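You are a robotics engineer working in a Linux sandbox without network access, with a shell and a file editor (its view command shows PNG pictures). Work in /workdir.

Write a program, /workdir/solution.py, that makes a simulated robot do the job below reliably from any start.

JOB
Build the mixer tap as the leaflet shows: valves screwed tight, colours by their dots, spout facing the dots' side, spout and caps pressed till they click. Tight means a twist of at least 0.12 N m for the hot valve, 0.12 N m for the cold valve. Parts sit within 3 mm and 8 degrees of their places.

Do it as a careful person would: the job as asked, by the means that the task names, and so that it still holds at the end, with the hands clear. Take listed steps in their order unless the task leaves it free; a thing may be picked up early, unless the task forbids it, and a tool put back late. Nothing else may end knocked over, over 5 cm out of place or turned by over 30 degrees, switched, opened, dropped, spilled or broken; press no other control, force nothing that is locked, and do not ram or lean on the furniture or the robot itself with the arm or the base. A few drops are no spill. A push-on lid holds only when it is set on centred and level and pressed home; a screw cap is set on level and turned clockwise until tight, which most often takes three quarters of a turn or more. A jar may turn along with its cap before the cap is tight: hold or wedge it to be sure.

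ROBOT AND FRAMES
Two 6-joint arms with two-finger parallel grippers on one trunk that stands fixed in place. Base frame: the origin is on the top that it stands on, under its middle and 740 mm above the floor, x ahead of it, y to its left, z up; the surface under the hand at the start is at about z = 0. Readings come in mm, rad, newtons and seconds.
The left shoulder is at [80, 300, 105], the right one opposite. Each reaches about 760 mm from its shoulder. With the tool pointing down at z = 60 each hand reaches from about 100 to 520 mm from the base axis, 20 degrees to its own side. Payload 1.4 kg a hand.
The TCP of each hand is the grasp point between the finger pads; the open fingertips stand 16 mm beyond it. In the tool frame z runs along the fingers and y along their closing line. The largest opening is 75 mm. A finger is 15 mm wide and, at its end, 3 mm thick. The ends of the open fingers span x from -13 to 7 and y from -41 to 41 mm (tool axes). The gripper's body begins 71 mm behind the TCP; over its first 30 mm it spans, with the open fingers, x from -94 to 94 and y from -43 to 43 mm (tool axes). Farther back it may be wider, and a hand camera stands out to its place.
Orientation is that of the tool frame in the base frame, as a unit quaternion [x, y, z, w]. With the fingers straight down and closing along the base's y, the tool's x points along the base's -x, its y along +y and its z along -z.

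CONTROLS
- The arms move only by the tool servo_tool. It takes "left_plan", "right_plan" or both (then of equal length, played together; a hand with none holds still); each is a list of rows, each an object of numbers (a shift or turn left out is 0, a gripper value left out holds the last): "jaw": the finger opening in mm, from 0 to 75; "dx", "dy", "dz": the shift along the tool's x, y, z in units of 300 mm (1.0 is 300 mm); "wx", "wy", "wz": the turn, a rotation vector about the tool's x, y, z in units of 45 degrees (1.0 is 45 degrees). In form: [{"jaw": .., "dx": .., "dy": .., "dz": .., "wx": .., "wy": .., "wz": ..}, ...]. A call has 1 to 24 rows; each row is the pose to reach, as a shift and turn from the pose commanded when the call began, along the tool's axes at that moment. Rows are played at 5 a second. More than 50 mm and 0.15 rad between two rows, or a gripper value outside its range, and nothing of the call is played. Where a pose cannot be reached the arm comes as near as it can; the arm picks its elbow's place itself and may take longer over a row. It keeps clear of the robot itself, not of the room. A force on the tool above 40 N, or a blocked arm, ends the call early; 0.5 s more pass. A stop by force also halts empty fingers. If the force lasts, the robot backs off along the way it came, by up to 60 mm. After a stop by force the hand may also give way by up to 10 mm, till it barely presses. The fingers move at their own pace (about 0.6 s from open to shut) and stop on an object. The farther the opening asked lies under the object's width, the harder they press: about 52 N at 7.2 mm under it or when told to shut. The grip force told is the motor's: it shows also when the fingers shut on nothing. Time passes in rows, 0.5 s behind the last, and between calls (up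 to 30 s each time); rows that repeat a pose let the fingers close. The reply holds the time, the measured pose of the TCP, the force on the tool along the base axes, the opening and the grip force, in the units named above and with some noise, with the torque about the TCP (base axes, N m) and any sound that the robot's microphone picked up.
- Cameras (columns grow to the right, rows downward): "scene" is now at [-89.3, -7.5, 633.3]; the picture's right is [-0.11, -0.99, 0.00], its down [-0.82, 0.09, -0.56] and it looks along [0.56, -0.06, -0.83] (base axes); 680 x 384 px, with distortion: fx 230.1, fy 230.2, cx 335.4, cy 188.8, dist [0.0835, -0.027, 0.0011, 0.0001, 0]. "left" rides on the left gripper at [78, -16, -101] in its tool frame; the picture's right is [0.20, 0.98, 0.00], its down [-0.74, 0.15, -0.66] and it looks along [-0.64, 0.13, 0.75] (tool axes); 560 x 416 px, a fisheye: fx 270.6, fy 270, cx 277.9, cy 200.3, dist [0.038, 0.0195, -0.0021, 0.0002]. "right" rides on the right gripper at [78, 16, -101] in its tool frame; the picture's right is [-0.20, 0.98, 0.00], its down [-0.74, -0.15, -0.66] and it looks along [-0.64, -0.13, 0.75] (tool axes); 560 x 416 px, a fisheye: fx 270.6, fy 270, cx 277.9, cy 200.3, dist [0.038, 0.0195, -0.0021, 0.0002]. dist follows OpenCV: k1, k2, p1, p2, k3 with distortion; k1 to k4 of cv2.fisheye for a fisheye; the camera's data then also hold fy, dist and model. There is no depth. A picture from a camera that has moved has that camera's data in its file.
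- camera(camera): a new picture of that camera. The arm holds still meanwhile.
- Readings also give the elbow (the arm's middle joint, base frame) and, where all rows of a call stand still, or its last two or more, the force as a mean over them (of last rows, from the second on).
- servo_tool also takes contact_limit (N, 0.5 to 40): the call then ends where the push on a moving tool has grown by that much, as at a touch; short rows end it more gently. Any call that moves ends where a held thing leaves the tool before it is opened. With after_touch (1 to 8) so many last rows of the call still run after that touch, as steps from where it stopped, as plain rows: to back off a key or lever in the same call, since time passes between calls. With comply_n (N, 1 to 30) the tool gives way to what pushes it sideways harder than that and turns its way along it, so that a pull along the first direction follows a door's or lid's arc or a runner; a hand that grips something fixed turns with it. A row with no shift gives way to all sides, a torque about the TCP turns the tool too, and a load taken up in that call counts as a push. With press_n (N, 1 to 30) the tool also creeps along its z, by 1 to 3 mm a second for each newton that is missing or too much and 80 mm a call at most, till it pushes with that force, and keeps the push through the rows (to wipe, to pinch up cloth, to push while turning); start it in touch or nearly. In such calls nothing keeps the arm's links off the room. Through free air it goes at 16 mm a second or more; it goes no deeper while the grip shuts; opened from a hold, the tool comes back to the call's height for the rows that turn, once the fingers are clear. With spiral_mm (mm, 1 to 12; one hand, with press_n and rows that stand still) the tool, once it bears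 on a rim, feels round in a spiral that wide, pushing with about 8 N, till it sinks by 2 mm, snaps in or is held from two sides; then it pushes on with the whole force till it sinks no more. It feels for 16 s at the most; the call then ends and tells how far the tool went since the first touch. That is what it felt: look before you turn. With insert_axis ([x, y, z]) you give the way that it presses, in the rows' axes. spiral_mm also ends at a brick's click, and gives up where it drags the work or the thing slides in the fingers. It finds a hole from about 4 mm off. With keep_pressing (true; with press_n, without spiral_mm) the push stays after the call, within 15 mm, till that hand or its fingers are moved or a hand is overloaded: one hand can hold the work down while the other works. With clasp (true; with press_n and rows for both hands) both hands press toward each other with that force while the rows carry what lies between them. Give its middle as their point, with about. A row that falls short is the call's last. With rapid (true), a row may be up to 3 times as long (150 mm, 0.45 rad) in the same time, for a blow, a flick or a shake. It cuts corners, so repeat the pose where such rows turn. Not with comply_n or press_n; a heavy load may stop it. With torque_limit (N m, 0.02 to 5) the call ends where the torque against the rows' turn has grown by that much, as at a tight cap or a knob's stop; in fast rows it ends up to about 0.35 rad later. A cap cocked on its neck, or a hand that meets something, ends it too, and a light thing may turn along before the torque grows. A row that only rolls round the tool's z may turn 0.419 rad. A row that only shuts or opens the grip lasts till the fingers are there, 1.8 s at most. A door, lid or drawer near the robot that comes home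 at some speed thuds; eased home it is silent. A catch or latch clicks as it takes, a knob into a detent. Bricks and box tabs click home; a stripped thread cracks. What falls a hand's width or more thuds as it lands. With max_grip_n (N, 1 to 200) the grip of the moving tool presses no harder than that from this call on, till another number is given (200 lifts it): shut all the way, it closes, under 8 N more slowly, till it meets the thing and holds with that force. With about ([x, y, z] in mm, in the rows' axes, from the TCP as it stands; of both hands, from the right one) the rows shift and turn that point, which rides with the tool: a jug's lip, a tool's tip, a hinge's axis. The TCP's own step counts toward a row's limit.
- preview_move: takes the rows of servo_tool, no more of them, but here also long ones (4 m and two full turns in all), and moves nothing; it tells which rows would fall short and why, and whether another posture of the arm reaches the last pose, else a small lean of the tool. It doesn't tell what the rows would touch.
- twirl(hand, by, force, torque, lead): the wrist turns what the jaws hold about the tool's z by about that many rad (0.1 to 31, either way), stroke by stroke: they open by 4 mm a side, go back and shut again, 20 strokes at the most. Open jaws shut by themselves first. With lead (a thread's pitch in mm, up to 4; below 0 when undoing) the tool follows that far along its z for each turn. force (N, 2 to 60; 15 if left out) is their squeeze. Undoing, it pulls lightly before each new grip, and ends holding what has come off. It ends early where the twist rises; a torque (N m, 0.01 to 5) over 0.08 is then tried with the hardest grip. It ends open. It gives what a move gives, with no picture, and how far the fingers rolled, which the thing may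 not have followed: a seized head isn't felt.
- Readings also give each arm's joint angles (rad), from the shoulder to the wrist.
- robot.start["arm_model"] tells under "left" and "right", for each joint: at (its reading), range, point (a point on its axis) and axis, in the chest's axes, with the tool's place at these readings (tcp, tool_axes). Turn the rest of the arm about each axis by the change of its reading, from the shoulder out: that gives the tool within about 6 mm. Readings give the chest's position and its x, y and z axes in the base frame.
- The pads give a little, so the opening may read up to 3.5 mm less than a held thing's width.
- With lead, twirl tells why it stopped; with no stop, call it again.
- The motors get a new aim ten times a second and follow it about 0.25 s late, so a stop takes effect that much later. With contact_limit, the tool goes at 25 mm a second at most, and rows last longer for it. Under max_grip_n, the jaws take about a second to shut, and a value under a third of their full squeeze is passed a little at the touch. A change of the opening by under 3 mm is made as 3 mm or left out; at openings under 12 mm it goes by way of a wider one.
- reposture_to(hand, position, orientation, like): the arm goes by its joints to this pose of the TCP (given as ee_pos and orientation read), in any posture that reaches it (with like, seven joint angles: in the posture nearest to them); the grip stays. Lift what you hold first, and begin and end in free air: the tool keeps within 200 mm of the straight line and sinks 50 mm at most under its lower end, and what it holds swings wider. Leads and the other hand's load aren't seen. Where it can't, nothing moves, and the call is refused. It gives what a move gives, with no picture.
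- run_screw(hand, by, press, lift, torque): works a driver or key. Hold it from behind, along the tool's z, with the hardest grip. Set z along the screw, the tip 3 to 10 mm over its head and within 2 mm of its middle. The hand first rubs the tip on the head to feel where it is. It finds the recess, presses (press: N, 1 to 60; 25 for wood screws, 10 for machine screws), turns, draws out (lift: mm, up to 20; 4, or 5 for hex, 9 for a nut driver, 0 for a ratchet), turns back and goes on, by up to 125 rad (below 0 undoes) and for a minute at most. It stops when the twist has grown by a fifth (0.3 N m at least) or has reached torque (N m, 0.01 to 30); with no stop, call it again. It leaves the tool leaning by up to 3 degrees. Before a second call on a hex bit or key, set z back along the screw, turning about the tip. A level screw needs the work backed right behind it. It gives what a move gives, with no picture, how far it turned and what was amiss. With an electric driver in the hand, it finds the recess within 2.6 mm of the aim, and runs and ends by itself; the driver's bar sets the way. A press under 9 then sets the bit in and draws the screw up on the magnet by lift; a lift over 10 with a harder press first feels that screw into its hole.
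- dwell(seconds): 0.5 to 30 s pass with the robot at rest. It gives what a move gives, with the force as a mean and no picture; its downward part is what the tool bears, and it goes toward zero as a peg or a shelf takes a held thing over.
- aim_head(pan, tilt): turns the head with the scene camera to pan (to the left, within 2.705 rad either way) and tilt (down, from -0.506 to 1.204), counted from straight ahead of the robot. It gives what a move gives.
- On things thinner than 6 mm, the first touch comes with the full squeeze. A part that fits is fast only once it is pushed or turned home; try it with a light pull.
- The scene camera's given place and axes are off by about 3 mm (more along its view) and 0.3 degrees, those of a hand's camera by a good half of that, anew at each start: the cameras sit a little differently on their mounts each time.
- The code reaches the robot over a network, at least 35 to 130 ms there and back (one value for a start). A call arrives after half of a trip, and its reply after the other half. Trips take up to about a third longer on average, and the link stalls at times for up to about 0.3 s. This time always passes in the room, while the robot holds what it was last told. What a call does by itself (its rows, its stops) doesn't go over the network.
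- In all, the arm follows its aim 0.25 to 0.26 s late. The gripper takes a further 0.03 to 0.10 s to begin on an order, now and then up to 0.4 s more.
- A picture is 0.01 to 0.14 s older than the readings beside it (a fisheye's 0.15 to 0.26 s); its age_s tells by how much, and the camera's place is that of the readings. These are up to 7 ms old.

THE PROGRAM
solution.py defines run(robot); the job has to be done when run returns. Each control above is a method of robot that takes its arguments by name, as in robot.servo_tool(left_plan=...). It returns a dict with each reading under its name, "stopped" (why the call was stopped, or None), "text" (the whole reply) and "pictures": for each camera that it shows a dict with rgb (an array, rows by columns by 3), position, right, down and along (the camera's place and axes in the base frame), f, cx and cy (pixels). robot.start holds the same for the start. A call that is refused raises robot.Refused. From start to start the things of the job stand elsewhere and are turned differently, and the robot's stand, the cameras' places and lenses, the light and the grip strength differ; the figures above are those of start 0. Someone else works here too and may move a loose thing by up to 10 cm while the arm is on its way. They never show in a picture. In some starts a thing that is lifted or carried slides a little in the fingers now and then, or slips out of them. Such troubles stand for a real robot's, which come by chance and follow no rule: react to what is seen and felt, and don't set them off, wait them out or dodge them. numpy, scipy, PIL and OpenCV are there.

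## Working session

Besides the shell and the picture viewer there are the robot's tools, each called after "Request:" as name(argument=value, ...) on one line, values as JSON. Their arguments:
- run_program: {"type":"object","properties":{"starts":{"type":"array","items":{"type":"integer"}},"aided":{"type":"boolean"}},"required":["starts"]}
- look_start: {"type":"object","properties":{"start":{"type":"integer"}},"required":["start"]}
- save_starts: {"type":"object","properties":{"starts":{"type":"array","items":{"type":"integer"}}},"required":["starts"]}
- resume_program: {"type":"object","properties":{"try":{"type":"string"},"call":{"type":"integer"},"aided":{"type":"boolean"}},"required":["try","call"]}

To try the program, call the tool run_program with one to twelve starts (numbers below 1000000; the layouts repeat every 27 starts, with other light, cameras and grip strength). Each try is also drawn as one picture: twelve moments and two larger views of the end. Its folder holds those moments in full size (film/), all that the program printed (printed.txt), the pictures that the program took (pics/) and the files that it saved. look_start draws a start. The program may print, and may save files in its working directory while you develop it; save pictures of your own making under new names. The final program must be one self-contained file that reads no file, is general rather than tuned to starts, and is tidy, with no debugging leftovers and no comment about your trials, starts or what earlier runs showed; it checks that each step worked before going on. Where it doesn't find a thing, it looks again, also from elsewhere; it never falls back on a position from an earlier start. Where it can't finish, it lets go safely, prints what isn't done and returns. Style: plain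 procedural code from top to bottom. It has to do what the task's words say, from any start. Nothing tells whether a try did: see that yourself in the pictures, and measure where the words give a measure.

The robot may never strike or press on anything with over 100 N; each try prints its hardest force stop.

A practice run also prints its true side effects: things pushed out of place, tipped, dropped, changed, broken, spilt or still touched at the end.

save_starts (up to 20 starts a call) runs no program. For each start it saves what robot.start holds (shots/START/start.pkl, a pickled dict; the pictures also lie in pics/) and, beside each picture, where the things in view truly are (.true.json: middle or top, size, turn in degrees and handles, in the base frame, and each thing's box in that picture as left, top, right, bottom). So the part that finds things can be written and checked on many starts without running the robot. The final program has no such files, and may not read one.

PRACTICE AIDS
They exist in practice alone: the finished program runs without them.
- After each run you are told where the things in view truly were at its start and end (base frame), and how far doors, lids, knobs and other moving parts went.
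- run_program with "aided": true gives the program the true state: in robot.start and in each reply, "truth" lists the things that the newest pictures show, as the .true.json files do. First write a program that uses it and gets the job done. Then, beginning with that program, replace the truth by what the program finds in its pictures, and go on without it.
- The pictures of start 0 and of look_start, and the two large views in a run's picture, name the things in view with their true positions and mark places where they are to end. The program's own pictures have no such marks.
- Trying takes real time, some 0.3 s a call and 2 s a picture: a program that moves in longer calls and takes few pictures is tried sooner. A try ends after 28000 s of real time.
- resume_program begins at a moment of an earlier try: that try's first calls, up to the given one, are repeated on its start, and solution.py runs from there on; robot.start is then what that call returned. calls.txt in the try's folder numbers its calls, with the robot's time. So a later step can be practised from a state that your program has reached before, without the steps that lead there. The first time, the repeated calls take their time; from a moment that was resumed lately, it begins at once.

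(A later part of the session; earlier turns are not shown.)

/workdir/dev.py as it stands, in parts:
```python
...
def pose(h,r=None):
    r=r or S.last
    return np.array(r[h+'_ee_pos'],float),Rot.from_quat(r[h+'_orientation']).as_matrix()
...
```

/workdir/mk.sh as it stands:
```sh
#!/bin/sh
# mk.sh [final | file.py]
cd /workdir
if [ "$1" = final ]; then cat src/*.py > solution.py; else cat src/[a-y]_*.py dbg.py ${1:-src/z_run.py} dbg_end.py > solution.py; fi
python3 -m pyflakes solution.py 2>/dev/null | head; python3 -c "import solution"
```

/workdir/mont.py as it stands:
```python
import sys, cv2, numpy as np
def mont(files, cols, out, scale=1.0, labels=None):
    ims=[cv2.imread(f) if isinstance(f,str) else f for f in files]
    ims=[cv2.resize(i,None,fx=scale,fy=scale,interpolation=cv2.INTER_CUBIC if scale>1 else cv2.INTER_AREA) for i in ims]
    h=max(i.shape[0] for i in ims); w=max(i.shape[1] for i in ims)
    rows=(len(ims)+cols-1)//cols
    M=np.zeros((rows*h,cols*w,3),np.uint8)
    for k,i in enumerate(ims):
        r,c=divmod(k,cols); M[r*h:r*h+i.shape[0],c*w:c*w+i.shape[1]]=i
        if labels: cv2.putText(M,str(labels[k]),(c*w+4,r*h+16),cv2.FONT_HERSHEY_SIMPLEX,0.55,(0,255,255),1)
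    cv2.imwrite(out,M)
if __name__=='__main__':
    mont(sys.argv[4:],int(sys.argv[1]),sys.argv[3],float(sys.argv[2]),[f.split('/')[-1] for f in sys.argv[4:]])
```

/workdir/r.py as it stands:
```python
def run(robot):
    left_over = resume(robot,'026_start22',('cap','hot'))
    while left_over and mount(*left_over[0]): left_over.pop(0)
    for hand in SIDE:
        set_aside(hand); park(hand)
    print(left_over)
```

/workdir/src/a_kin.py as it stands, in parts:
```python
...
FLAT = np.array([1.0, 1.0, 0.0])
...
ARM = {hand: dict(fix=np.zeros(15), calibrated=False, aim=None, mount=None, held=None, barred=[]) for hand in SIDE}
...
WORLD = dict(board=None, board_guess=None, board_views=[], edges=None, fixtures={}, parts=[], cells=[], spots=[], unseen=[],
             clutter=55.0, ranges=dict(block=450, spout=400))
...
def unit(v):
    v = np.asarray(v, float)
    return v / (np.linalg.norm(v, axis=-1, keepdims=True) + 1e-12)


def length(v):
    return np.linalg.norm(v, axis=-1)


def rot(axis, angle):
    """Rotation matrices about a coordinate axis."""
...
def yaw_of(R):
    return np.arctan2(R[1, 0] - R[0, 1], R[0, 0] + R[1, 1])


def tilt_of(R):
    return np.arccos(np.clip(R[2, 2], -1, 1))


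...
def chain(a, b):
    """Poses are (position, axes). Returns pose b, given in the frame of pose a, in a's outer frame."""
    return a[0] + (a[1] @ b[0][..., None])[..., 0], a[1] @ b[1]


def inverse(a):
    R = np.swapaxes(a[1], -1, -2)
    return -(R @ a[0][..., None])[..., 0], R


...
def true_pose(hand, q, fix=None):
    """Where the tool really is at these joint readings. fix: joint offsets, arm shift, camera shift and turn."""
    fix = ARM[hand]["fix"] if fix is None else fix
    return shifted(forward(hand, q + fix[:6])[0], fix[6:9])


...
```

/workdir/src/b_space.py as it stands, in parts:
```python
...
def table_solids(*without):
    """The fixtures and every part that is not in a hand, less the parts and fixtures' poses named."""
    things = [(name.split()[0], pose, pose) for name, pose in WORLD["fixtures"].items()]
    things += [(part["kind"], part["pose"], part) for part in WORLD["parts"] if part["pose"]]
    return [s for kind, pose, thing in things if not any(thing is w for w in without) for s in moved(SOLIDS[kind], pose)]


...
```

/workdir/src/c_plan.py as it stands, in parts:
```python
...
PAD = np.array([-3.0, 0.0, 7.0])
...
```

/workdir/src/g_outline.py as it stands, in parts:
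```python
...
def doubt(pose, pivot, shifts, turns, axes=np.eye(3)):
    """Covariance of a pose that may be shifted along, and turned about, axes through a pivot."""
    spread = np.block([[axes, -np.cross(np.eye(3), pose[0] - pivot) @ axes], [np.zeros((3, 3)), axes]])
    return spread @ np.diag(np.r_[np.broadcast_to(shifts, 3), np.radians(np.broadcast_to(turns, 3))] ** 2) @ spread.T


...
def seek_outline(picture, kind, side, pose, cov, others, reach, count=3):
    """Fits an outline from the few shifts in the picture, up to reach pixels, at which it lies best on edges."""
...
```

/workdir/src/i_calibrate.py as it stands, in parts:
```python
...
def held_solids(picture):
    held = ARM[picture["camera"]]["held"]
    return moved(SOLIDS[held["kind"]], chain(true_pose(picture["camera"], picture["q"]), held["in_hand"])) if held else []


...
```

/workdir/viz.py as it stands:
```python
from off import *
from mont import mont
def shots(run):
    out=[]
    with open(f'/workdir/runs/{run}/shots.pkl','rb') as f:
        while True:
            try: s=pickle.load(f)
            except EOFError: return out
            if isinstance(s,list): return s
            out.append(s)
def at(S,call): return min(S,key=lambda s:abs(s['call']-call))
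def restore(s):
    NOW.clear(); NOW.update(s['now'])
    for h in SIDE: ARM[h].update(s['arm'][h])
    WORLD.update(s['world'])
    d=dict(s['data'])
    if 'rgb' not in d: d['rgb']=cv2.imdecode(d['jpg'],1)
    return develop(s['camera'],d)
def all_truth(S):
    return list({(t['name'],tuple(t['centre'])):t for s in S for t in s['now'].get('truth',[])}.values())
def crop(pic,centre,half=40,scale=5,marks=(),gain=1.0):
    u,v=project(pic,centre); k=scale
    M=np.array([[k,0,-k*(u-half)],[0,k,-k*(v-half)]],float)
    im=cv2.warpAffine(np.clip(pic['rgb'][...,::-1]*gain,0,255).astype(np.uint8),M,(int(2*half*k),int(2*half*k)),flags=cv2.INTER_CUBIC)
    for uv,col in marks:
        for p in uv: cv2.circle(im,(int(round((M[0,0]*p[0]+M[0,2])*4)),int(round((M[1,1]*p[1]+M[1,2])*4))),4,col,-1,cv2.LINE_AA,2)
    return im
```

```bash
cd /workdir; ./mk.sh >/dev/null; cat off.py | head -30; cat > q12.py <<'E'
from viz import *
from multiprocessing import Pool
def one(run):
  out=[]
  S=shots(run); T=all_truth(S); sp=[t for t in T if t['name']=='spout']
  sp=sp[0]; B=rot(2,np.radians(sp['yaw'])); vs=[np.array(t['centre']) for t in T if 'valve' in t['name'] and t['centre'][2] in(75,77) and t['tilt']<2]
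  o=np.array(sp['centre'])*FLAT-B@[200,105,0]
  a=[v*FLAT for v in vs if length(v*FLAT-o-B@[75,0,0])<10]; b=[v*FLAT for v in vs if length(v*FLAT-o+B@[75,0,0])<10]
  o=(np.mean(a,0)+np.mean(b,0))/2
  for s in S:
    if not s['tag'].endswith('feed'): continue
    pic=restore(s); h=s['camera']; held=ARM[h]['held']; kind=held['kind']
    if kind!='spout': continue
    others=table_solids(WORLD['board'])+held_solids(pic)
    f=seek_outline(pic,'board',None,WORLD['board'],doubt(WORLD['board'],pic['eye'],3,1),others,8,2)
    b=f['pose']; tool=true_pose(h,pic['q']); pose=chain(tool,held['gripped'])
    c=[t for t in s['now']['truth'] if t['name']=='spout']
    if not c: continue
    tc=(np.array(c[0]['centre'])-o)@B; sight=unit(pose[0]-pic['eye'])@b[1]
    def est(p):
        l=chain(inverse(b),p); return l[0]+l[1]@[0,-44.5,80]
    row=[est(pose)-tc]
    for sg in(2,10):
        fit=seek_outline(pic,kind,held['side'],pose,doubt(pose,tool[0]+tool[1]@PAD,[sg,.6,sg],[1.5,2.5,1.5],tool[1]),table_solids(),8); row.append(est(fit['pose'])-tc)
    out.append('%s %d b%.2f/%d tc %s tilt %.0f sight %s prior %s s2 %s s10 %s share %.2f foot %s tilt %.1f'%(run,s['call'],f['share'],f['support'],tc,c[0]['tilt'],sight,*row,fit['share'],chain(inverse(b),fit['pose'])[0],np.degrees(tilt_of(b[1].T@fit['pose'][1]))))
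  return out
if __name__=='__main__':
    with Pool(2) as P: print('\n'.join(sum(P.map(one,['027_start22','037_start1','037_start15','037_start25','037_start7','037_start9'][1:]),[])))
E
OMP_NUM_THREADS=1 python3 q12.py
```

```text
import glob,json,pickle,time,sys
import numpy as np
for f in sorted(glob.glob('/workdir/src/[a-y]_*.py')): exec(compile(open(f).read(),f,'exec'))
np.set_printoptions(precision=2,suppress=True,linewidth=170)
KINDS={'valve cover':'cover','cross handle':'handle','hot valve':'valve','cold valve':'valve','index cap':'cap','spout':'spout'}
def truth_pose(t):
    R=rot(2,np.radians(t['yaw']))@rot(1,np.radians(t['tilt'])); c=np.array(t['centre'],float); k=KINDS.get(t['name'])
    if k=='spout': return c-R@[0,-44.5,80.5],R
    if k is None: return c*FLAT,R
    return c-R[:,2]*{'valve':35,'cover':13,'handle':8.5,'cap':6.25}[k],R
def truth_list(i):
    T={}
    for c in ['scene','left','right']:
        for t in json.load(open(f'/workdir/shots/{i}/pics/000_{c}.true.json'))['things']: T[(t['name'],tuple(t['centre']))]=t
    return list(T.values())
def world_of(T):
    sp=[t for t in T if t['name']=='spout'][0]; B=rot(2,np.radians(sp['yaw'])); b=np.array(sp['centre'])*FLAT-B@[200,105,0]
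    board=(b,B); F=dict(board=board,block=chain(board,(np.array([-250.,90,0]),np.eye(3))),stand=(truth_pose(sp)[0]*FLAT,B),wall=chain(board,(np.array([0,480.,0]),np.eye(3))))
    P=[]
    for t in T:
        if t['name']=='tap leaflet': F['leaflet']=truth_pose(t)
        else: P.append(dict(kind=KINDS[t['name']],side=t['name'].split()[0] if KINDS[t['name']]=='valve' else None,pose=truth_pose(t),seated=False))
    return board,F,P
def load(i):
    NOW.clear(); NOW.update(pickle.load(open(f'/workdir/shots/{i}/start.pkl','rb')))
    WORLD['board'],WORLD['fixtures'],WORLD['parts']=world_of(truth_list(i))
    g=np.stack(np.meshgrid(np.arange(-420,450,50.),np.arange(-270,250,50.),0),-1).reshape(-1,3); WORLD['spots']=WORLD['board'][0]+g@WORLD['board'][1].T
037_start1 649 b0.60/68 tc [  4.07 -40.84 149.  ] tilt 1 sight [-0.59 -0.76 -0.26] prior [-4.72 -6.49  1.26] s2 [-3.18 -4.68 -2.15] s10 [-2.66 -3.89 -1.89] share 0.56 foot [ 5.69  2.81 69.  ] tilt 3.2
037_start1 659 b0.63/69 tc [  3.36 -40.13 140.  ] tilt 2 sight [-0.58 -0.79 -0.2 ] prior [-3.68 -5.74  2.43] s2 [-3.01 -5.56 -1.48] s10 [-1.4  -2.19 -0.14] share 0.54 foot [ 0.44  0.5  58.96] tilt 1.5
037_start1 662 b0.70/74 tc [ -2.3  -42.96 151.  ] tilt 2 sight [-0.59 -0.78 -0.21] prior [-3.75 -6.33  1.33] s2 [-2.72 -5.57 -2.66] s10 [-0.77 -1.93  2.72] share 0.57 foot [-3.07 -1.89 72.9 ] tilt 1.1
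037_start1 670 b0.51/66 tc [ -0.88 -48.61 142.  ] tilt 5 sight [-0.6  -0.79 -0.11] prior [-2.78 -4.62  5.56] s2 [-1.92 -3.71  1.59] s10 [-0.59 -1.52  1.32] share 0.69 foot [-9.32 -5.68 63.68] tilt 5.4
037_start1 675 b0.65/73 tc [  1.24 -45.08 146.  ] tilt 3 sight [-0.59 -0.78 -0.2 ] prior [-4.03 -4.29  5.27] s2 [-2.9  -3.98  3.45] s10 [-0.39  0.78  3.13] share 0.50 foot [ 2.42 -1.38 68.29] tilt 1.3
037_start1 684 b0.38/51 tc [  1.24 -45.08 122.  ] tilt 2 sight [-0.57 -0.82 -0.13] prior [-4.44 -3.03  6.42] s2 [-4.35 -3.57  4.43] s10 [-1.2   2.87  2.15] share 0.44 foot [-5.87 -3.27 41.51] tilt 5.1
037_start15 543 b0.58/43 tc [  2.3  -46.14 150.  ] tilt 2 sight [-0.86 -0.36 -0.36] prior [-1.17 -0.42  1.47] s2 [0.45 0.39 1.4 ] s10 [0.68 0.51 1.45] share 0.64 foot [ 4.38 -0.78 71.66] tilt 1.1
037_start15 550 b0.58/56 tc [ -1.94 -44.72 141.  ] tilt 1 sight [-0.88 -0.36 -0.33] prior [ 0.28 -0.6   2.52] s2 [1.62 0.08 1.91] s10 [4.57 2.12 1.65] share 0.60 foot [ 5.24  1.74 62.61] tilt 1.4
037_start15 553 b0.61/43 tc [  0.88 -41.9  147.  ] tilt 2 sight [-0.88 -0.35 -0.34] prior [-0.3  -1.22  2.14] s2 [ 0.95 -0.69  1.47] s10 [ 1.19 -0.54  1.53] share 0.63 foot [ 3.39  3.28 69.23] tilt 1.1
037_start15 566 b0.60/54 tc [  1.59 -44.02 124.  ] tilt 1 sight [-0.88 -0.36 -0.31] prior [ 0.04 -0.24  1.68] s2 [0.87 0.35 1.29] s10 [2.13 1.16 1.51] share 0.69 foot [ 3.26  0.49 44.88] tilt 1.2
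037_start25 552 b0.61/64 tc [  2.47 -43.49 149.  ] tilt 2 sight [-0.74 -0.57 -0.37] prior [-2.63 -1.96  2.09] s2 [-2.16 -2.53  2.47] s10 [-2.17 -2.55  2.46] share 0.57 foot [ 2.85  1.37 73.19] tilt 2.8
037_start25 565 b0.49/55 tc [  1.06 -42.07 124.  ] tilt 1 sight [-0.75 -0.59 -0.3 ] prior [-1.34 -1.37  3.79] s2 [ 0.17 -0.54  1.83] s10 [1.55 0.99 1.94] share 0.65 foot [ 2.07  1.03 44.66] tilt 1.8
037_start7 518 b0.66/70 tc [  6.01 -39.6  149.  ] tilt 3 sight [-0.75 -0.55 -0.37] prior [-6.54 -5.65  0.4 ] s2 [-4.55 -4.7   1.06] s10 [-3.57 -3.78  1.69] share 0.55 foot [ 5.3   2.05 71.26] tilt 1.7
037_start7 525 b0.61/63 tc [  3.18 -41.01 142.  ] tilt 2 sight [-0.74 -0.57 -0.35] prior [-5.9  -5.82  0.78] s2 [-4.01 -4.89  1.22] s10 [-2.81 -3.8   2.09] share 0.56 foot [ 2.02  0.83 64.75] tilt 1.5
037_start7 528 b0.64/69 tc [  8.84 -38.18 149.  ] tilt 3 sight [-0.74 -0.56 -0.37] prior [-5.91 -5.86  1.32] s2 [-4.07 -5.    1.78] s10 [-3.65 -4.59  2.11] share 0.54 foot [ 7.02  2.31 71.46] tilt 1.4
037_start7 537 b0.44/48 tc [  6.72 -37.48 135.  ] tilt 12 sight [-0.76 -0.6  -0.24] prior [-6.09 -5.47  9.34] s2 [-3.19 -4.78 10.83] s10 [-2.14 -3.43 11.13] share 0.33 foot [-9.75  1.   66.01] tilt 8.6
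037_start7 542 b0.56/62 tc [  8.84 -35.36 142.  ] tilt 20 sight [-0.75 -0.54 -0.38] prior [-7.75 -5.    8.5 ] s2 [-5.06 -4.25 10.38] s10 [ 2.21  4.2  12.34] share 0.34 foot [16.31 16.54 76.39] tilt 3.9
037_start7 554 b0.47/44 tc [  7.42 -36.77 116.  ] tilt 19 sight [-0.76 -0.54 -0.37] prior [-6.43 -4.11  8.64] s2 [-7.4  -4.82  6.01] s10 [-3.47 -0.74  2.13] share 0.35 foot [11.79 11.47 41.19] tilt 5.6
037_start9 571 b0.70/79 tc [  0.71 -41.48 151.  ] tilt 1 sight [-0.58 -0.77 -0.26] prior [-0.65 -2.46 -0.19] s2 [ 0.34 -0.3   1.71] s10 [0.7  0.42 1.72] share 0.69 foot [ 2.93  1.64 71.76] tilt 1.5
037_start9 584 b0.47/55 tc [ -1.41 -43.6  123.  ] tilt 1 sight [-0.57 -0.78 -0.26] prior [-0.02 -2.18  0.01] s2 [ 0.56 -0.74  1.97] s10 [1.86 1.67 1.97] share 0.76 foot [ 0.03  1.73 44.51] tilt 0.6
```

```bash
cd /workdir; cat > q13.py <<'E'
from viz import *
for run in ['028_start9','033_start25','033_start3','037_start9']:
  S=shots(run); T=all_truth(S)
  for s in S:
    if not s['tag'].endswith('feed'): continue
    h=s['camera']; held=s['arm'][h]['held']
    if held['kind']!='handle': continue
    pic=restore(s); tool=true_pose(h,pic['q']); pose=chain(tool,held['in_hand']); B=WORLD['board'][1]
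    c=[t for t in s['now']['truth'] if t['name']=='cross handle' and length(np.array(t['centre'])-pose[0])<35]
    v=[t for t in T if 'valve' in t['name'] and 'cover' not in t['name'] and t['centre'][2]==77 and length((np.array(t['centre'])-pose[0])*FLAT)<35]
    if c and v: print(run,s['call'],(np.array(c[0]['centre'])-np.array(v[0]['centre'])*FLAT)@B,'tilt',c[0]['tilt'],'yaw',(c[0]['yaw']-np.degrees(yaw_of(B))+45)%90-45,'valve yaw',(v[0]['yaw']-np.degrees(yaw_of(B))+45)%90-45,'sight',unit(pose[0]-pic['eye'])@B,'w',held['width'])
E
OMP_NUM_THREADS=1 python3 q13.py; cat src/j_find.py
```

```text
028_start9 348 [  4.23   4.25 132.  ] tilt 1 yaw -3.86839129975084 valve yaw -6.86839129975084 sight [-0.92  0.13 -0.36] w 57.0
028_start9 363 [ 0.71  0.71 98.  ] tilt 1 yaw -1.86839129975084 valve yaw -6.86839129975084 sight [-0.93  0.1  -0.34] w 57.0
028_start9 386 [ -1.4   -4.25 134.  ] tilt 5 yaw 1.13160870024916 valve yaw -0.8683912997508401 sight [-0.12  0.75 -0.66] w 57.0
028_start9 396 [ -0.7   -3.54 121.  ] tilt 0 yaw 0.13160870024915994 valve yaw -0.8683912997508401 sight [-0.11  0.76 -0.64] w 57.0
028_start9 399 [ -0.7   -2.12 133.  ] tilt 3 yaw 0.13160870024915994 valve yaw -0.8683912997508401 sight [-0.1   0.73 -0.68] w 57.0
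028_start9 411 [-0.71 -0.71 99.  ] tilt 2 yaw 0.13160870024915994 valve yaw -0.8683912997508401 sight [-0.1   0.75 -0.66] w 57.0
033_start25 378 [ -0.01  -1.41 132.  ] tilt 0 yaw 3.7735728967101636 valve yaw -15.226427103289836 sight [-0.1   0.8  -0.59] w 57.4
033_start25 389 [ 0.  0. 98.] tilt 1 yaw 2.7735728967101636 valve yaw -15.226427103289836 sight [-0.1   0.79 -0.61] w 57.4
033_start25 408 [  2.11  -2.13 131.  ] tilt 1 yaw -1.2264271032898364 valve yaw 28.773572896710164 sight [-0.08  0.78 -0.62] w 57.1
033_start25 416 [  2.11  -2.13 121.  ] tilt 2 yaw -0.2264271032898364 valve yaw 28.773572896710164 sight [-0.09  0.76 -0.64] w 57.1
033_start25 419 [  1.4   -2.83 133.  ] tilt 2 yaw -0.2264271032898364 valve yaw 28.773572896710164 sight [-0.1   0.76 -0.64] w 57.1
033_start25 426 [  2.11  -2.13 121.  ] tilt 1 yaw -1.2264271032898364 valve yaw 28.773572896710164 sight [-0.09  0.78 -0.63] w 57.1
033_start25 429 [  0.7   -2.12 134.  ] tilt 3 yaw 0.7735728967101636 valve yaw 28.773572896710164 sight [-0.11  0.75 -0.66] w 57.1
033_start25 441 [  0.   0. 101.] tilt 1 yaw -0.2264271032898364 valve yaw 28.773572896710164 sight [-0.1   0.78 -0.62] w 57.1
033_start3 486 [  1.4   -2.84 133.  ] tilt 0 yaw -2.3618777534574065 valve yaw -29.361877753457406 sight [-0.12  0.8  -0.6 ] w 57.3
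033_start3 497 [  0.7   -0.71 100.  ] tilt 0 yaw -4.3618777534574065 valve yaw -29.361877753457406 sight [-0.09  0.79 -0.6 ] w 57.3
033_start3 521 [  2.12  -0.72 132.  ] tilt 1 yaw -1.3618777534574065 valve yaw -44.36187775345741 sight [-0.09  0.79 -0.61] w 57.3
033_start3 530 [  2.81  -2.85 120.  ] tilt 1 yaw -0.36187775345740647 valve yaw -44.36187775345741 sight [-0.09  0.8  -0.6 ] w 57.3
033_start3 533 [  1.4   -2.84 132.  ] tilt 2 yaw 1.6381222465425935 valve yaw -44.36187775345741 sight [-0.12  0.78 -0.61] w 57.3
033_start3 540 [  1.4   -2.84 121.  ] tilt 1 yaw 0.6381222465425935 valve yaw -44.36187775345741 sight [-0.12  0.78 -0.61] w 57.3
033_start3 543 [  1.41  -1.42 134.  ] tilt 2 yaw 1.6381222465425935 valve yaw -44.36187775345741 sight [-0.12  0.77 -0.62] w 57.3
033_start3 556 [  0.7   -0.71 101.  ] tilt 2 yaw 1.6381222465425935 valve yaw -44.36187775345741 sight [-0.13  0.79 -0.6 ] w 57.3
037_start9 326 [  2.12   0.71 129.  ] tilt 1 yaw 0.9833841458203381 valve yaw 0.9833841458203381 sight [-0.92  0.13 -0.36] w 57.1
037_start9 335 [ -0.71   0.71 119.  ] tilt 0 yaw 1.983384145820338 valve yaw 0.9833841458203381 sight [-0.93  0.12 -0.35] w 57.1
037_start9 338 [ -3.54  -0.71 127.  ] tilt 1 yaw 1.983384145820338 valve yaw 0.9833841458203381 sight [-0.93  0.13 -0.36] w 57.1
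037_start9 347 [ -7.78   0.71 117.  ] tilt 31 yaw -1.016615854179662 valve yaw 0.9833841458203381 sight [-0.95  0.17 -0.25] w 57.1
037_start9 352 [-10.61  -0.7  124.  ] tilt 37 yaw 2.983384145820338 valve yaw 0.9833841458203381 sight [-0.93  0.12 -0.36] w 57.1
037_start9 364 [-20.5   10.61  91.  ] tilt 36 yaw -0.016615854179661937 valve yaw 0.9833841458203381 sight [-0.93  0.15 -0.34] w 57.1
037_start9 391 [  1.41   1.41 133.  ] tilt 1 yaw 0.9833841458203381 valve yaw 0.9833841458203381 sight [-0.13  0.79 -0.6 ] w 57.0
037_start9 404 [ 0.  0. 98.] tilt 1 yaw 1.983384145820338 valve yaw 0.9833841458203381 sight [-0.14  0.78 -0.61] w 57.0
037_start9 424 [ -1.42  -2.83 132.  ] tilt 1 yaw -0.01661585417969036 valve yaw -0.016615854179661937 sight [-0.12  0.78 -0.62] w 57.0
037_start9 438 [-0.71 -0.71 98.  ] tilt 0 yaw -1.0166158541796904 valve yaw -0.016615854179661937 sight [-0.12  0.79 -0.61] w 57.0
# ------------------------------------------------------------------ finding the loose parts

MIDDLE_Z = {"valve": 35.0, "cover": 13.0, "handle": 8.5, "cap": 6.0, "spout": 60.0}
LEAST_SHARE = {"valve": 0.36, "cover": 0.38, "handle": 0.45, "cap": 0.6, "spout": 0.3}
CLOSE = 310.0
VALVE_SECTION = np.array([(1, 8.75), (10, 8.75), (20, 12.5), (34, 10.7), (46, 6.5), (52, 3), (58, 3), (64, 3), (69, 3)])


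def middle(kind, pose):
    return pose[0] + MIDDLE_Z[kind] * pose[1][:, 2]


def loose_parts(kind=None, side=None):
    return [part for part in WORLD["parts"] if part["pose"] and not part["seated"]
            and kind in (None, part["kind"]) and (side is None or part["side"] in (None, side))]


def low_parts():
    return [part for part in loose_parts() if part["kind"] != "spout"]


def forget(part):
    WORLD["parts"] = [other for other in WORLD["parts"] if other is not part]


def lying_valve(place):
    """A valve at rest with its middle over a place: on the table, or leaning on a fixture under one end."""
    along, radius = VALVE_SECTION.T
    P = place[0] + (along - 35)[:, None] * place[1][:, 0] + 3 * UP
    low = [shape for shape in table_solids(*WORLD["parts"]) if shape[0][2] < 14]
    z = radius + np.max([(solid_distance(shape, P) < 0) * 2 * shape[0][2] for shape in low], 0)
    lines = [np.polyfit(along[[i, j]], z[[i, j]], 1) for i in range(3) for j in range(3, len(z))]
    line = max(lines, key=lambda line: np.polyval(line, 26))
    axes = place[1] @ rot(1, np.arccos(np.clip(line[0], -0.7, 0.7)))
    return place[0] + np.polyval(line, 35) * UP - 35 * axes[:, 2], axes


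def valve_side(picture, pose):
    """Hot or cold by the colour of a valve's collar; None if neither shows."""
    P = pose[0] + np.vstack([circle(4.8, z, 8) for z in (38, 42, 46)]) @ pose[1].T
    red, blue = (evidence([picture], P, colour).mean() for colour in ("red", "blue"))
    return None if max(red, blue) < -0.55 else "hot" if red > blue else "cold"


def in_view(picture, P, far):
    """Which points the picture shows from no farther than this and not at a flat angle."""
    way = picture["eye"] - P
    seen = usable(picture, project(picture, P)) & (length(way) < far) & (unit(way)[:, 2] > 0.25)
    seen[seen] = ~hidden(picture["eye"], P[seen], table_solids(*low_parts()) + POST + arm_mount(picture["camera"])[:1])
    return seen


def well_shown(picture, kind, pose, far):
    P = load_balls(kind, pose)[:, :3]
    return usable(picture, project(picture, P)).mean() > 0.7 and in_view(picture, P, far).mean() > 0.4


def guesses(picture):
    """Kinds, sides and poses of what may be parts in a picture."""
    solids = table_solids(*low_parts(), *(WORLD["fixtures"][name] for name in WORLD["fixtures"] if "wall" in name))
    bare = cover_solids(picture, solids + held_solids(picture) + PLATES + POST[:2], 1.0)
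    centre = (picture["eye"] + 130 * picture["axes"][:, 2]) * FLAT
    found = []
    if "block" in WORLD["fixtures"]:
        found += [("valve", None, chain(WORLD["fixtures"]["block"], (np.array([x, 0, HOLE_FLOOR]), np.eye(3)))) for x in BLOCK_HOLES]
    for name in ("hot valve", "cold valve", "handle", "cover", "hot cap", "cold cap"):
        side, kind = name.split() if " " in name else (None, name)
        for score, place in locate([bare], name, centre, 330, 2.5, count=3 if side else 5):
            if score > 0.25 and kind == "valve":
                place = locate([bare], name, place[0], 6, 1, yaw_of(place[1]) + np.radians(np.arange(-12, 13, 2)))[0][1]
                found += [(kind, side, lying_valve((place[0], rot(2, aside) @ place[1]))) for aside in (-0.1, 0, 0.1)]
            elif score > 0.25:
                found.append((kind, side, place))
    return [guess for guess in found if well_shown(picture, guess[0], guess[2], 450)]


def has_bore(picture, pose):
    """Whether a cover's top shows as a dark hole with a lighter rim all round."""
    hole, rim = (sample(picture["image"], project(picture, pose[0] + circle(r, z, 12) @ pose[1].T)).mean(1) for r, z in ((3.5, 26), (9.5, 25)))
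    return np.percentile(rim, 10) > 0.25 + 1.5 * np.percentile(hole, 70)


def recognise(picture):
    """The loose parts whose outlines a picture from a hand shows."""
    others, fits, found = table_solids(*low_parts()) + held_solids(picture), [], []
    for kind, side, pose in guesses(picture):
        fit = seek_outline(picture, kind, side, pose, doubt(pose, middle(kind, pose), [4, 4, 1], [1, 1, 5]), others, 6, 2)
        if kind == "valve":
            side = valve_side(picture, fit["pose"])
        if (fit["share"] > LEAST_SHARE[kind] and fit["support"] > 22 and (kind != "valve" or side)
                and (kind != "cover" or has_bore(picture, fit["pose"]))):
            fits.append((kind, side, fit))
    for kind, side, fit in sorted(fits, key=lambda row: -row[2]["merit"] - {"valve": 30, "cover": 20}.get(row[0], 0)):
        centre = middle(kind, fit["pose"])
        if all(solid_distance(shape, centre) > 6 for part in found for shape in moved(SOLIDS[part["kind"]], part["pose"])):
            found.append(dict(kind=kind, side=side, pose=fit["pose"], seated=False, range=length(centre - picture["eye"]), share=fit["share"]))
    return found


def nearest_turn(kind, pose, like):
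    """Of the poses in which a part looks the same, the one turned most like another."""
    axes = pose[1] @ rot(2, SYMMETRY[kind])
    return pose[0], axes[np.argmax((axes * like[1]).sum((1, 2)))]


def note_parts(picture):
    """Brings what is known of the loose parts up to date."""
    shown = []
    for new in recognise(picture):
        centre = middle(new["kind"], new["pose"])
        same = [part for part in loose_parts(new["kind"], new["side"]) if length(middle(part["kind"], part["pose"]) - centre) < 25]
        if not same:
            WORLD["parts"].append(new)
        elif new["range"] < max(same[0]["range"], 230):
            same[0].update(new, pose=nearest_turn(new["kind"], new["pose"], same[0]["pose"]))
        shown.append(same[0] if same else new)
    for part in low_parts():
        P = middle(part["kind"], part["pose"]) + circle(5, 0, 6)
        if not any(part is other for other in shown) and in_view(picture, P, 400).all() and evidence([picture], P, "table").mean() > 0.6:
            forget(part)
    corners = (WORLD["unseen"][:, None] + circle(30, 8, 4)).reshape(-1, 3)
    WORLD["unseen"] = WORLD["unseen"][~in_view(picture, corners, 360).reshape(-1, 4).all(1)]


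def note_fixtures(picture):
    """Looks for the valve block if it is still missing, and measures it and the spout on its stand from nearby."""
    fixtures = WORLD["fixtures"]
    if "block" not in fixtures:
        find_fixture(without([picture], "board", "stand", "leaflet"), "block", YAWS[:7:6], 0.6)
    things = [("block", fixtures["block"], fixtures["block"])] if "block" in fixtures else []
    for name, pose, thing in things + [("spout", part["pose"], part) for part in loose_parts("spout") if part["in_stand"]]:
        P = pose[0] + circle(26, 28, 8) if name == "block" else load_balls(name, pose)[:, :3]
        distance, others = length(P.mean(0) - picture["eye"]), table_solids(thing) + held_solids(picture)
        if distance < max(WORLD["ranges"][name], 240) and usable(picture, project(picture, P)).mean() > 0.5:
            fit = seek_outline(picture, name, None, pose, doubt(pose, pose[0], [6, 6, 1.5], [0.3, 0.3, 1.5]), others, 18, 4)
            if fit["share"] > (0.5 if name == "block" else 0.38) and fit["support"] > 30:
                WORLD["ranges"][name], pose = distance, (fit["pose"][0], rot(2, yaw_of(fit["pose"][1])))
                if name == "block":
                    fixtures["block"] = pose
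                else:
                    thing["pose"], fixtures["stand"] = pose, shifted(pose, -HOLE_FLOOR * UP)


def take_note(picture):
    note_fixtures(picture)
    note_parts(picture)
    return picture


def look_at(target, near, far, *without):
    """A picture of a point from whichever free hand gets a view of it, or None."""
    for hand in sorted(SIDE, key=lambda hand: length(target - arm_foot(hand))):
        if ARM[hand]["calibrated"] and not ARM[hand]["held"] and park(OTHER[hand]):
            q, score = view_options(hand, target, near, far, *without)
            if any(travel(hand, q[k], 75) for k in np.argsort(-score)[:2]):
                return take_note(photograph(hand))
    return None


def inspect(part):
    """Looks at a part from close by, and forgets it if it isn't there."""
    target = middle(part["kind"], part["pose"])
    for near, far in ((150, 240), (200, CLOSE - 10)):
        part["range"] = 999
        look_at(target, near, far, part)
        if part["range"] < CLOSE or not any(part is other for other in WORLD["parts"]):
            return
    forget(part)


def search_again(centre):
    """Counts the whole table as unseen, to be searched outward from a point."""
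    cells = WORLD["cells"]
    free = np.min([solid_distance(shape, cells + 10 * UP) for shape in table_solids(*WORLD["parts"]) + POST], 0) > 0
    near = np.min([length(cells - arm_foot(hand)) for hand in SIDE], 0) < 800
    WORLD["unseen"] = cells[free & near][np.argsort(length(cells[free & near] - centre))]


def find_parts(kind, side, count):
    """Loose parts of a kind, each seen from close by. Searches the table till there are that many."""
    while True:
        sure = [part for part in loose_parts(kind, side) if part["range"] < CLOSE]
        unsure = [part for part in loose_parts(kind, side) if part["range"] >= CLOSE]
        if len(sure) >= count or not (unsure or len(WORLD["unseen"])):
            return sure
        if unsure:
            inspect(min(unsure, key=lambda part: part["range"]))
        else:
            cell, WORLD["unseen"] = WORLD["unseen"][0], WORLD["unseen"][1:]
            if not look_at(cell, 240, 330):
                WORLD["unseen"] = WORLD["unseen"][length(WORLD["unseen"] - cell) > 75]


def survey_parts():
    """Calibrates both arms on the board, then finds every part. False if neither arm could be calibrated."""
    WORLD["parts"].append(dict(kind="spout", side=None, pose=shifted(WORLD["fixtures"]["stand"], HOLE_FLOOR * UP),
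                               seated=False, in_stand=True, range=0))
    pictures = []
    for hand in SIDE:
        park(OTHER[hand])
        pictures += calibrate(hand)
    pictures = [picture for picture in pictures if ARM[picture["camera"]]["calibrated"]]
    search_again(WORLD["board"][0])
    for note in (place_camera, note_fixtures, note_parts):
        for picture in pictures:
            note(picture)
    if pictures:
        for kind, side in dict.fromkeys((kind, side if kind in ("valve", "cap") else None) for kind, side in STEPS):
            find_parts(kind, side, 2 if kind in ("cover", "handle") else 1)
    WORLD["clutter"] = 26.0
    return bool(pictures)
```

```bash
cd /workdir; cat sub.py mk.sh mkr.sh; grep -n "held_solids\|arm_solids\|\"touch\"\|\"gripped\"\|share=" src/*.py | cut -c1-170; grep -A8 "press_home" runs/037_start{1,15,25,9}/log.txt | grep -B0 "PRESS\|press_home" | tail -42 | cut -c1-130; sed -n 95,167p src/a_kin.py
```

```text
def sub(f,a,b,n=1):
    s=open('/workdir/src/'+f).read(); assert a in s,(f,a); open('/workdir/src/'+f,'w').write(s.replace(a,b) if n==0 else s.replace(a,b,n))
def swap(f,start,end,new):
    s=open('/workdir/src/'+f).read(); a=s.index(start); b=s.index(end,a+1) if end else len(s); open('/workdir/src/'+f,'w').write(s[:a]+new+s[b:])
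#!/bin/sh
# mk.sh [final | file.py]
cd /workdir
if [ "$1" = final ]; then cat src/*.py > solution.py; else cat src/[a-y]_*.py dbg.py ${1:-src/z_run.py} dbg_end.py > solution.py; fi
python3 -m pyflakes solution.py 2>/dev/null | head; python3 -c "import solution"
#!/bin/sh
# mkr.sh run kind side
cd /workdir; S="'$3'"; [ "$3" = None ] && S=None
cat > r.py <<F
def run(robot):
    left_over = resume(robot,'$1',('$2',$S))
    while left_over and mount(*left_over[0]): left_over.pop(0)
    for hand in SIDE:
        set_aside(hand); park(hand)
    print(left_over)
F
./mk.sh r.py; grep " mount $2 $3" runs/$1/log.txt
src/b_space.py:96:def arm_solids(hand, q):
src/b_space.py:112:    return table_solids(*without) + POST + arm_mount(OTHER[hand]) + arm_solids(OTHER[hand], other)
src/g_outline.py:133:            return dict(pose=pose, info=0 * prior, support=0, share=0, strain=0, merit=-99)
src/g_outline.py:151:    return dict(pose=nudged(pose, change), info=info, support=support, share=support / len(P), strain=strain,
src/i_calibrate.py:70:def held_solids(picture):
src/i_calibrate.py:77:    board, others = WORLD["board"], table_solids(WORLD["board"]) + held_solids(picture)
src/j_find.py:61:    bare = cover_solids(picture, solids + held_solids(picture) + PLATES + POST[:2], 1.0)
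src/j_find.py:85:    others, fits, found = table_solids(*low_parts()) + held_solids(picture), [], []
src/j_find.py:96:            found.append(dict(kind=kind, side=side, pose=fit["pose"], seated=False, range=length(centre - picture["eye"]), share=fit["share"]))
src/j_find.py:133:        distance, others = length(P.mean(0) - picture["eye"]), table_solids(thing) + held_solids(picture)
src/k_handle.py:22:    pose = chain(tool, held["gripped"])
src/k_handle.py:28:            held.update(in_hand=shifted(in_hand, held["touch"]), gripped=in_hand if scale > 1 else held["gripped"])
src/k_handle.py:136:    tool = chain(spot, inverse(part["gripped"]))
src/k_handle.py:161:        score = rate_places(hand, part["kind"], part["gripped"], part["width"], poses, 30, obstacles(hand), True)
src/l_mount.py:61:            part.update(touch=part["touch"] + change, in_hand=shifted(part["in_hand"], change))
runs/037_start25/log.txt- 472     PRESS 10 at [376.1 171.1 121.2] F [-6.   3.8 10.6] w 17.9 []
runs/037_start25/log.txt- 473     PRESS 16 at [376.  170.9 120.7] F [-5.8  4.  18.2] w 17.9 []
runs/037_start25/log.txt- 474     PRESS 23 at [375.6 171.1 115.5] F [-6.7  5.8 24. ] w 17.9 ['heard: snap']
--
runs/037_start25/log.txt: 478    press_home -> True at [376.2 171.2 121. ] F [-3.9  2.5  0.7] w 17.9
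--
runs/037_start25/log.txt: 523    press_home left
runs/037_start25/log.txt- 524     PRESS 10 at [268.4  61.1 126.8] F [-1.9 -0.6 12.7] w 17.4 []
runs/037_start25/log.txt- 525     PRESS 16 at [268.4  61.2 126.5] F [-3.4  1.6 15. ] w 17.4 []
runs/037_start25/log.txt- 526     PRESS 23 at [268.1  60.9 123.1] F [-4.7  2.3 20.1] w 17.4 []
runs/037_start25/log.txt- 527     PRESS 29 at [266.9  62.4 119.6] F [-5.3  2.9 27.7] w 17.4 ['heard: snap']
--
runs/037_start25/log.txt: 532    press_home -> True at [268.4  60.9 126.2] F [-4.2  2.3  4.2] w 17.4
--
runs/037_start25/log.txt: 565    press_home right
runs/037_start25/log.txt- 566     PRESS 10 at [327.6 108.4 110.3] F [-0.3 -5.4  8.9] w 18.2 []
runs/037_start25/log.txt- 567     PRESS 16 at [327.6 111.4 108.3] F [ -1.6 -11.5  14.6] w 18.2 []
runs/037_start25/log.txt- 568     PRESS 23 at [326.8 112.5 102. ] F [ -3.8 -19.7  20.4] w 18.2 []
--
runs/037_start25/log.txt- 569     PRESS 29 at [326.8 112.6 108.7] F [ -4.1 -15.3   9. ] w 18.2 ['heard: snap', 'stops so far: 1, t
--
runs/037_start25/log.txt: 571    press_home -> True at [327.2 112.2 109.8] F [ -0.9 -10.2   2.1] w 18.2
--
runs/037_start9/log.txt: 499    press_home left
runs/037_start9/log.txt- 500     PRESS 10 at [342.7 199.2 127.4] F [-4.4 -5.9 13.3] w 17.6 []
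runs/037_start9/log.txt- 501     PRESS 16 at [342.5 199.4 125.9] F [-7.8 -6.7 17.2] w 17.6 ['heard: snap']
--
runs/037_start9/log.txt: 503    press_home -> True at [342.7 199.2 126.9] F [-4.2  0.7  2.7] w 17.6
--
runs/037_start9/log.txt: 544    press_home left
runs/037_start9/log.txt- 545     PRESS 10 at [230.3  95.3 127.5] F [-0.9 -0.2 12.9] w 17.2 []
runs/037_start9/log.txt- 546     PRESS 16 at [230.3  95.3 127.3] F [-4.2  2.4 16.5] w 17.2 []
runs/037_start9/log.txt- 547     PRESS 23 at [229.9  95.6 123.4] F [-3.   1.3 23.1] w 17.2 ['heard: snap']
--
runs/037_start9/log.txt: 551    press_home -> True at [230.1  95.2 127.6] F [-1.9  2.1 -2.7] w 17.2
--
runs/037_start9/log.txt: 584    press_home right
runs/037_start9/log.txt- 585     PRESS 10 at [294.3 144.3  90.4] F [-0.2 -4.9  8.9] w 18.1 []
runs/037_start9/log.txt- 586     PRESS 16 at [294.  145.3  88.3] F [ -0.1 -12.1  15.4] w 18.1 []
runs/037_start9/log.txt- 587     PRESS 23 at [292.6 145.3  83.7] F [ -0.6 -19.4  21.7] w 18.1 ['heard: snap']
--
runs/037_start9/log.txt: 594    press_home -> True at [293.9 144.7  89.5] F [ 1.2 -7.8  4.2] w 18.1

def forward(hand, q):
    """The tool pose as the motors read it, and the points along the arm."""
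    s = SIDE[hand]
    swing = rot(2, -s * q[..., 0])
    shoulder = arm_foot(hand) + 105 * UP + 20 * swing[..., 0]
    elbow = shoulder + UPPER * (swing @ rot(1, q[..., 1]))[..., 2]
    wrist = elbow + FORE * (swing @ rot(1, q[..., 1] + q[..., 2] - FORE_BEND))[..., 2]
    link = swing @ rot(1, q[..., 1] + q[..., 2] + q[..., 3])
    knuckle = wrist + WRIST * link[..., 2]
    R = link @ rot(0, -s * (q[..., 4] - np.pi / 2)) @ rot(2, -s * q[..., 5])
    return (knuckle + HAND * R[..., 2] + CRANK * R[..., 0], R), (shoulder, elbow, wrist, knuckle, link)


def backward(hand, pose):
    """Joint angles for a pose, and how far the elbow is from being stretched out."""
    s = SIDE[hand]
    p, R = pose
    c = p - HAND * R[..., 2] - CRANK * R[..., 0] - arm_foot(hand) - 105 * UP
    swing = np.arctan2(c[..., 1], c[..., 0])
    M = rot(2, -swing) @ R
    pitch = np.arctan2(M[..., 0, 2], M[..., 2, 2]) % (2 * np.pi)
    out = np.hypot(c[..., 0], c[..., 1]) - 20 - WRIST * np.sin(pitch)
    high = c[..., 2] - WRIST * np.cos(pitch)
    cosine = (out ** 2 + high ** 2 - UPPER ** 2 - FORE ** 2) / (2 * UPPER * FORE)
    bend = np.arccos(np.clip(cosine, -1, 1))
    lift = np.arctan2(out, high) - np.arctan2(FORE * np.sin(bend), UPPER + FORE * np.cos(bend))
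    q = [-s * swing, lift, bend + FORE_BEND, pitch - lift - bend - FORE_BEND,
         np.pi / 2 + s * np.arcsin(np.clip(M[..., 1, 2], -1, 1)), -s * np.arctan2(M[..., 1, 0], M[..., 1, 1])]
    return np.stack(q, -1), np.where(cosine > 1, 1 - cosine, bend / 2) - 0.04


def true_pose(hand, q, fix=None):
    """Where the tool really is at these joint readings. fix: joint offsets, arm shift, camera shift and turn."""
    fix = ARM[hand]["fix"] if fix is None else fix
    return shifted(forward(hand, q + fix[:6])[0], fix[6:9])


def joints_for(hand, pose):
    """Joint readings that put the real tool at a pose, and the room left to the nearest limit."""
    fix = ARM[hand]["fix"]
    real, slack = backward(hand, shifted(pose, -fix[6:9]))
    q = real - fix[:6]
    return q, np.minimum(joint_room(hand, q), slack)


def joint_room(hand, q):
    real = q + ARM[hand]["fix"][:6]
    room = np.minimum(np.minimum(q, real) - JOINT_LOW, JOINT_HIGH - np.maximum(q, real)).min(-1) - 0.01
    return np.minimum(room, (q[..., 2] - FORE_BEND) / 2 - 0.04)


def true_camera(hand, q, fix=None):
    fix = ARM[hand]["fix"] if fix is None else fix
    return chain(chain(true_pose(hand, q, fix), ARM[hand]["mount"]), (fix[9:12], turn(fix[12:15])))


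def read_pose(hand):
    return np.array(NOW[hand + "_ee_pos"], float), Rotation.from_quat(NOW[hand + "_orientation"]).as_matrix()


def joints(hand):
    return backward(hand, read_pose(hand))[0]


def tool_pose(hand):
    return true_pose(hand, joints(hand))


def opening(hand):
    return NOW[hand + "_grip_width"]
```

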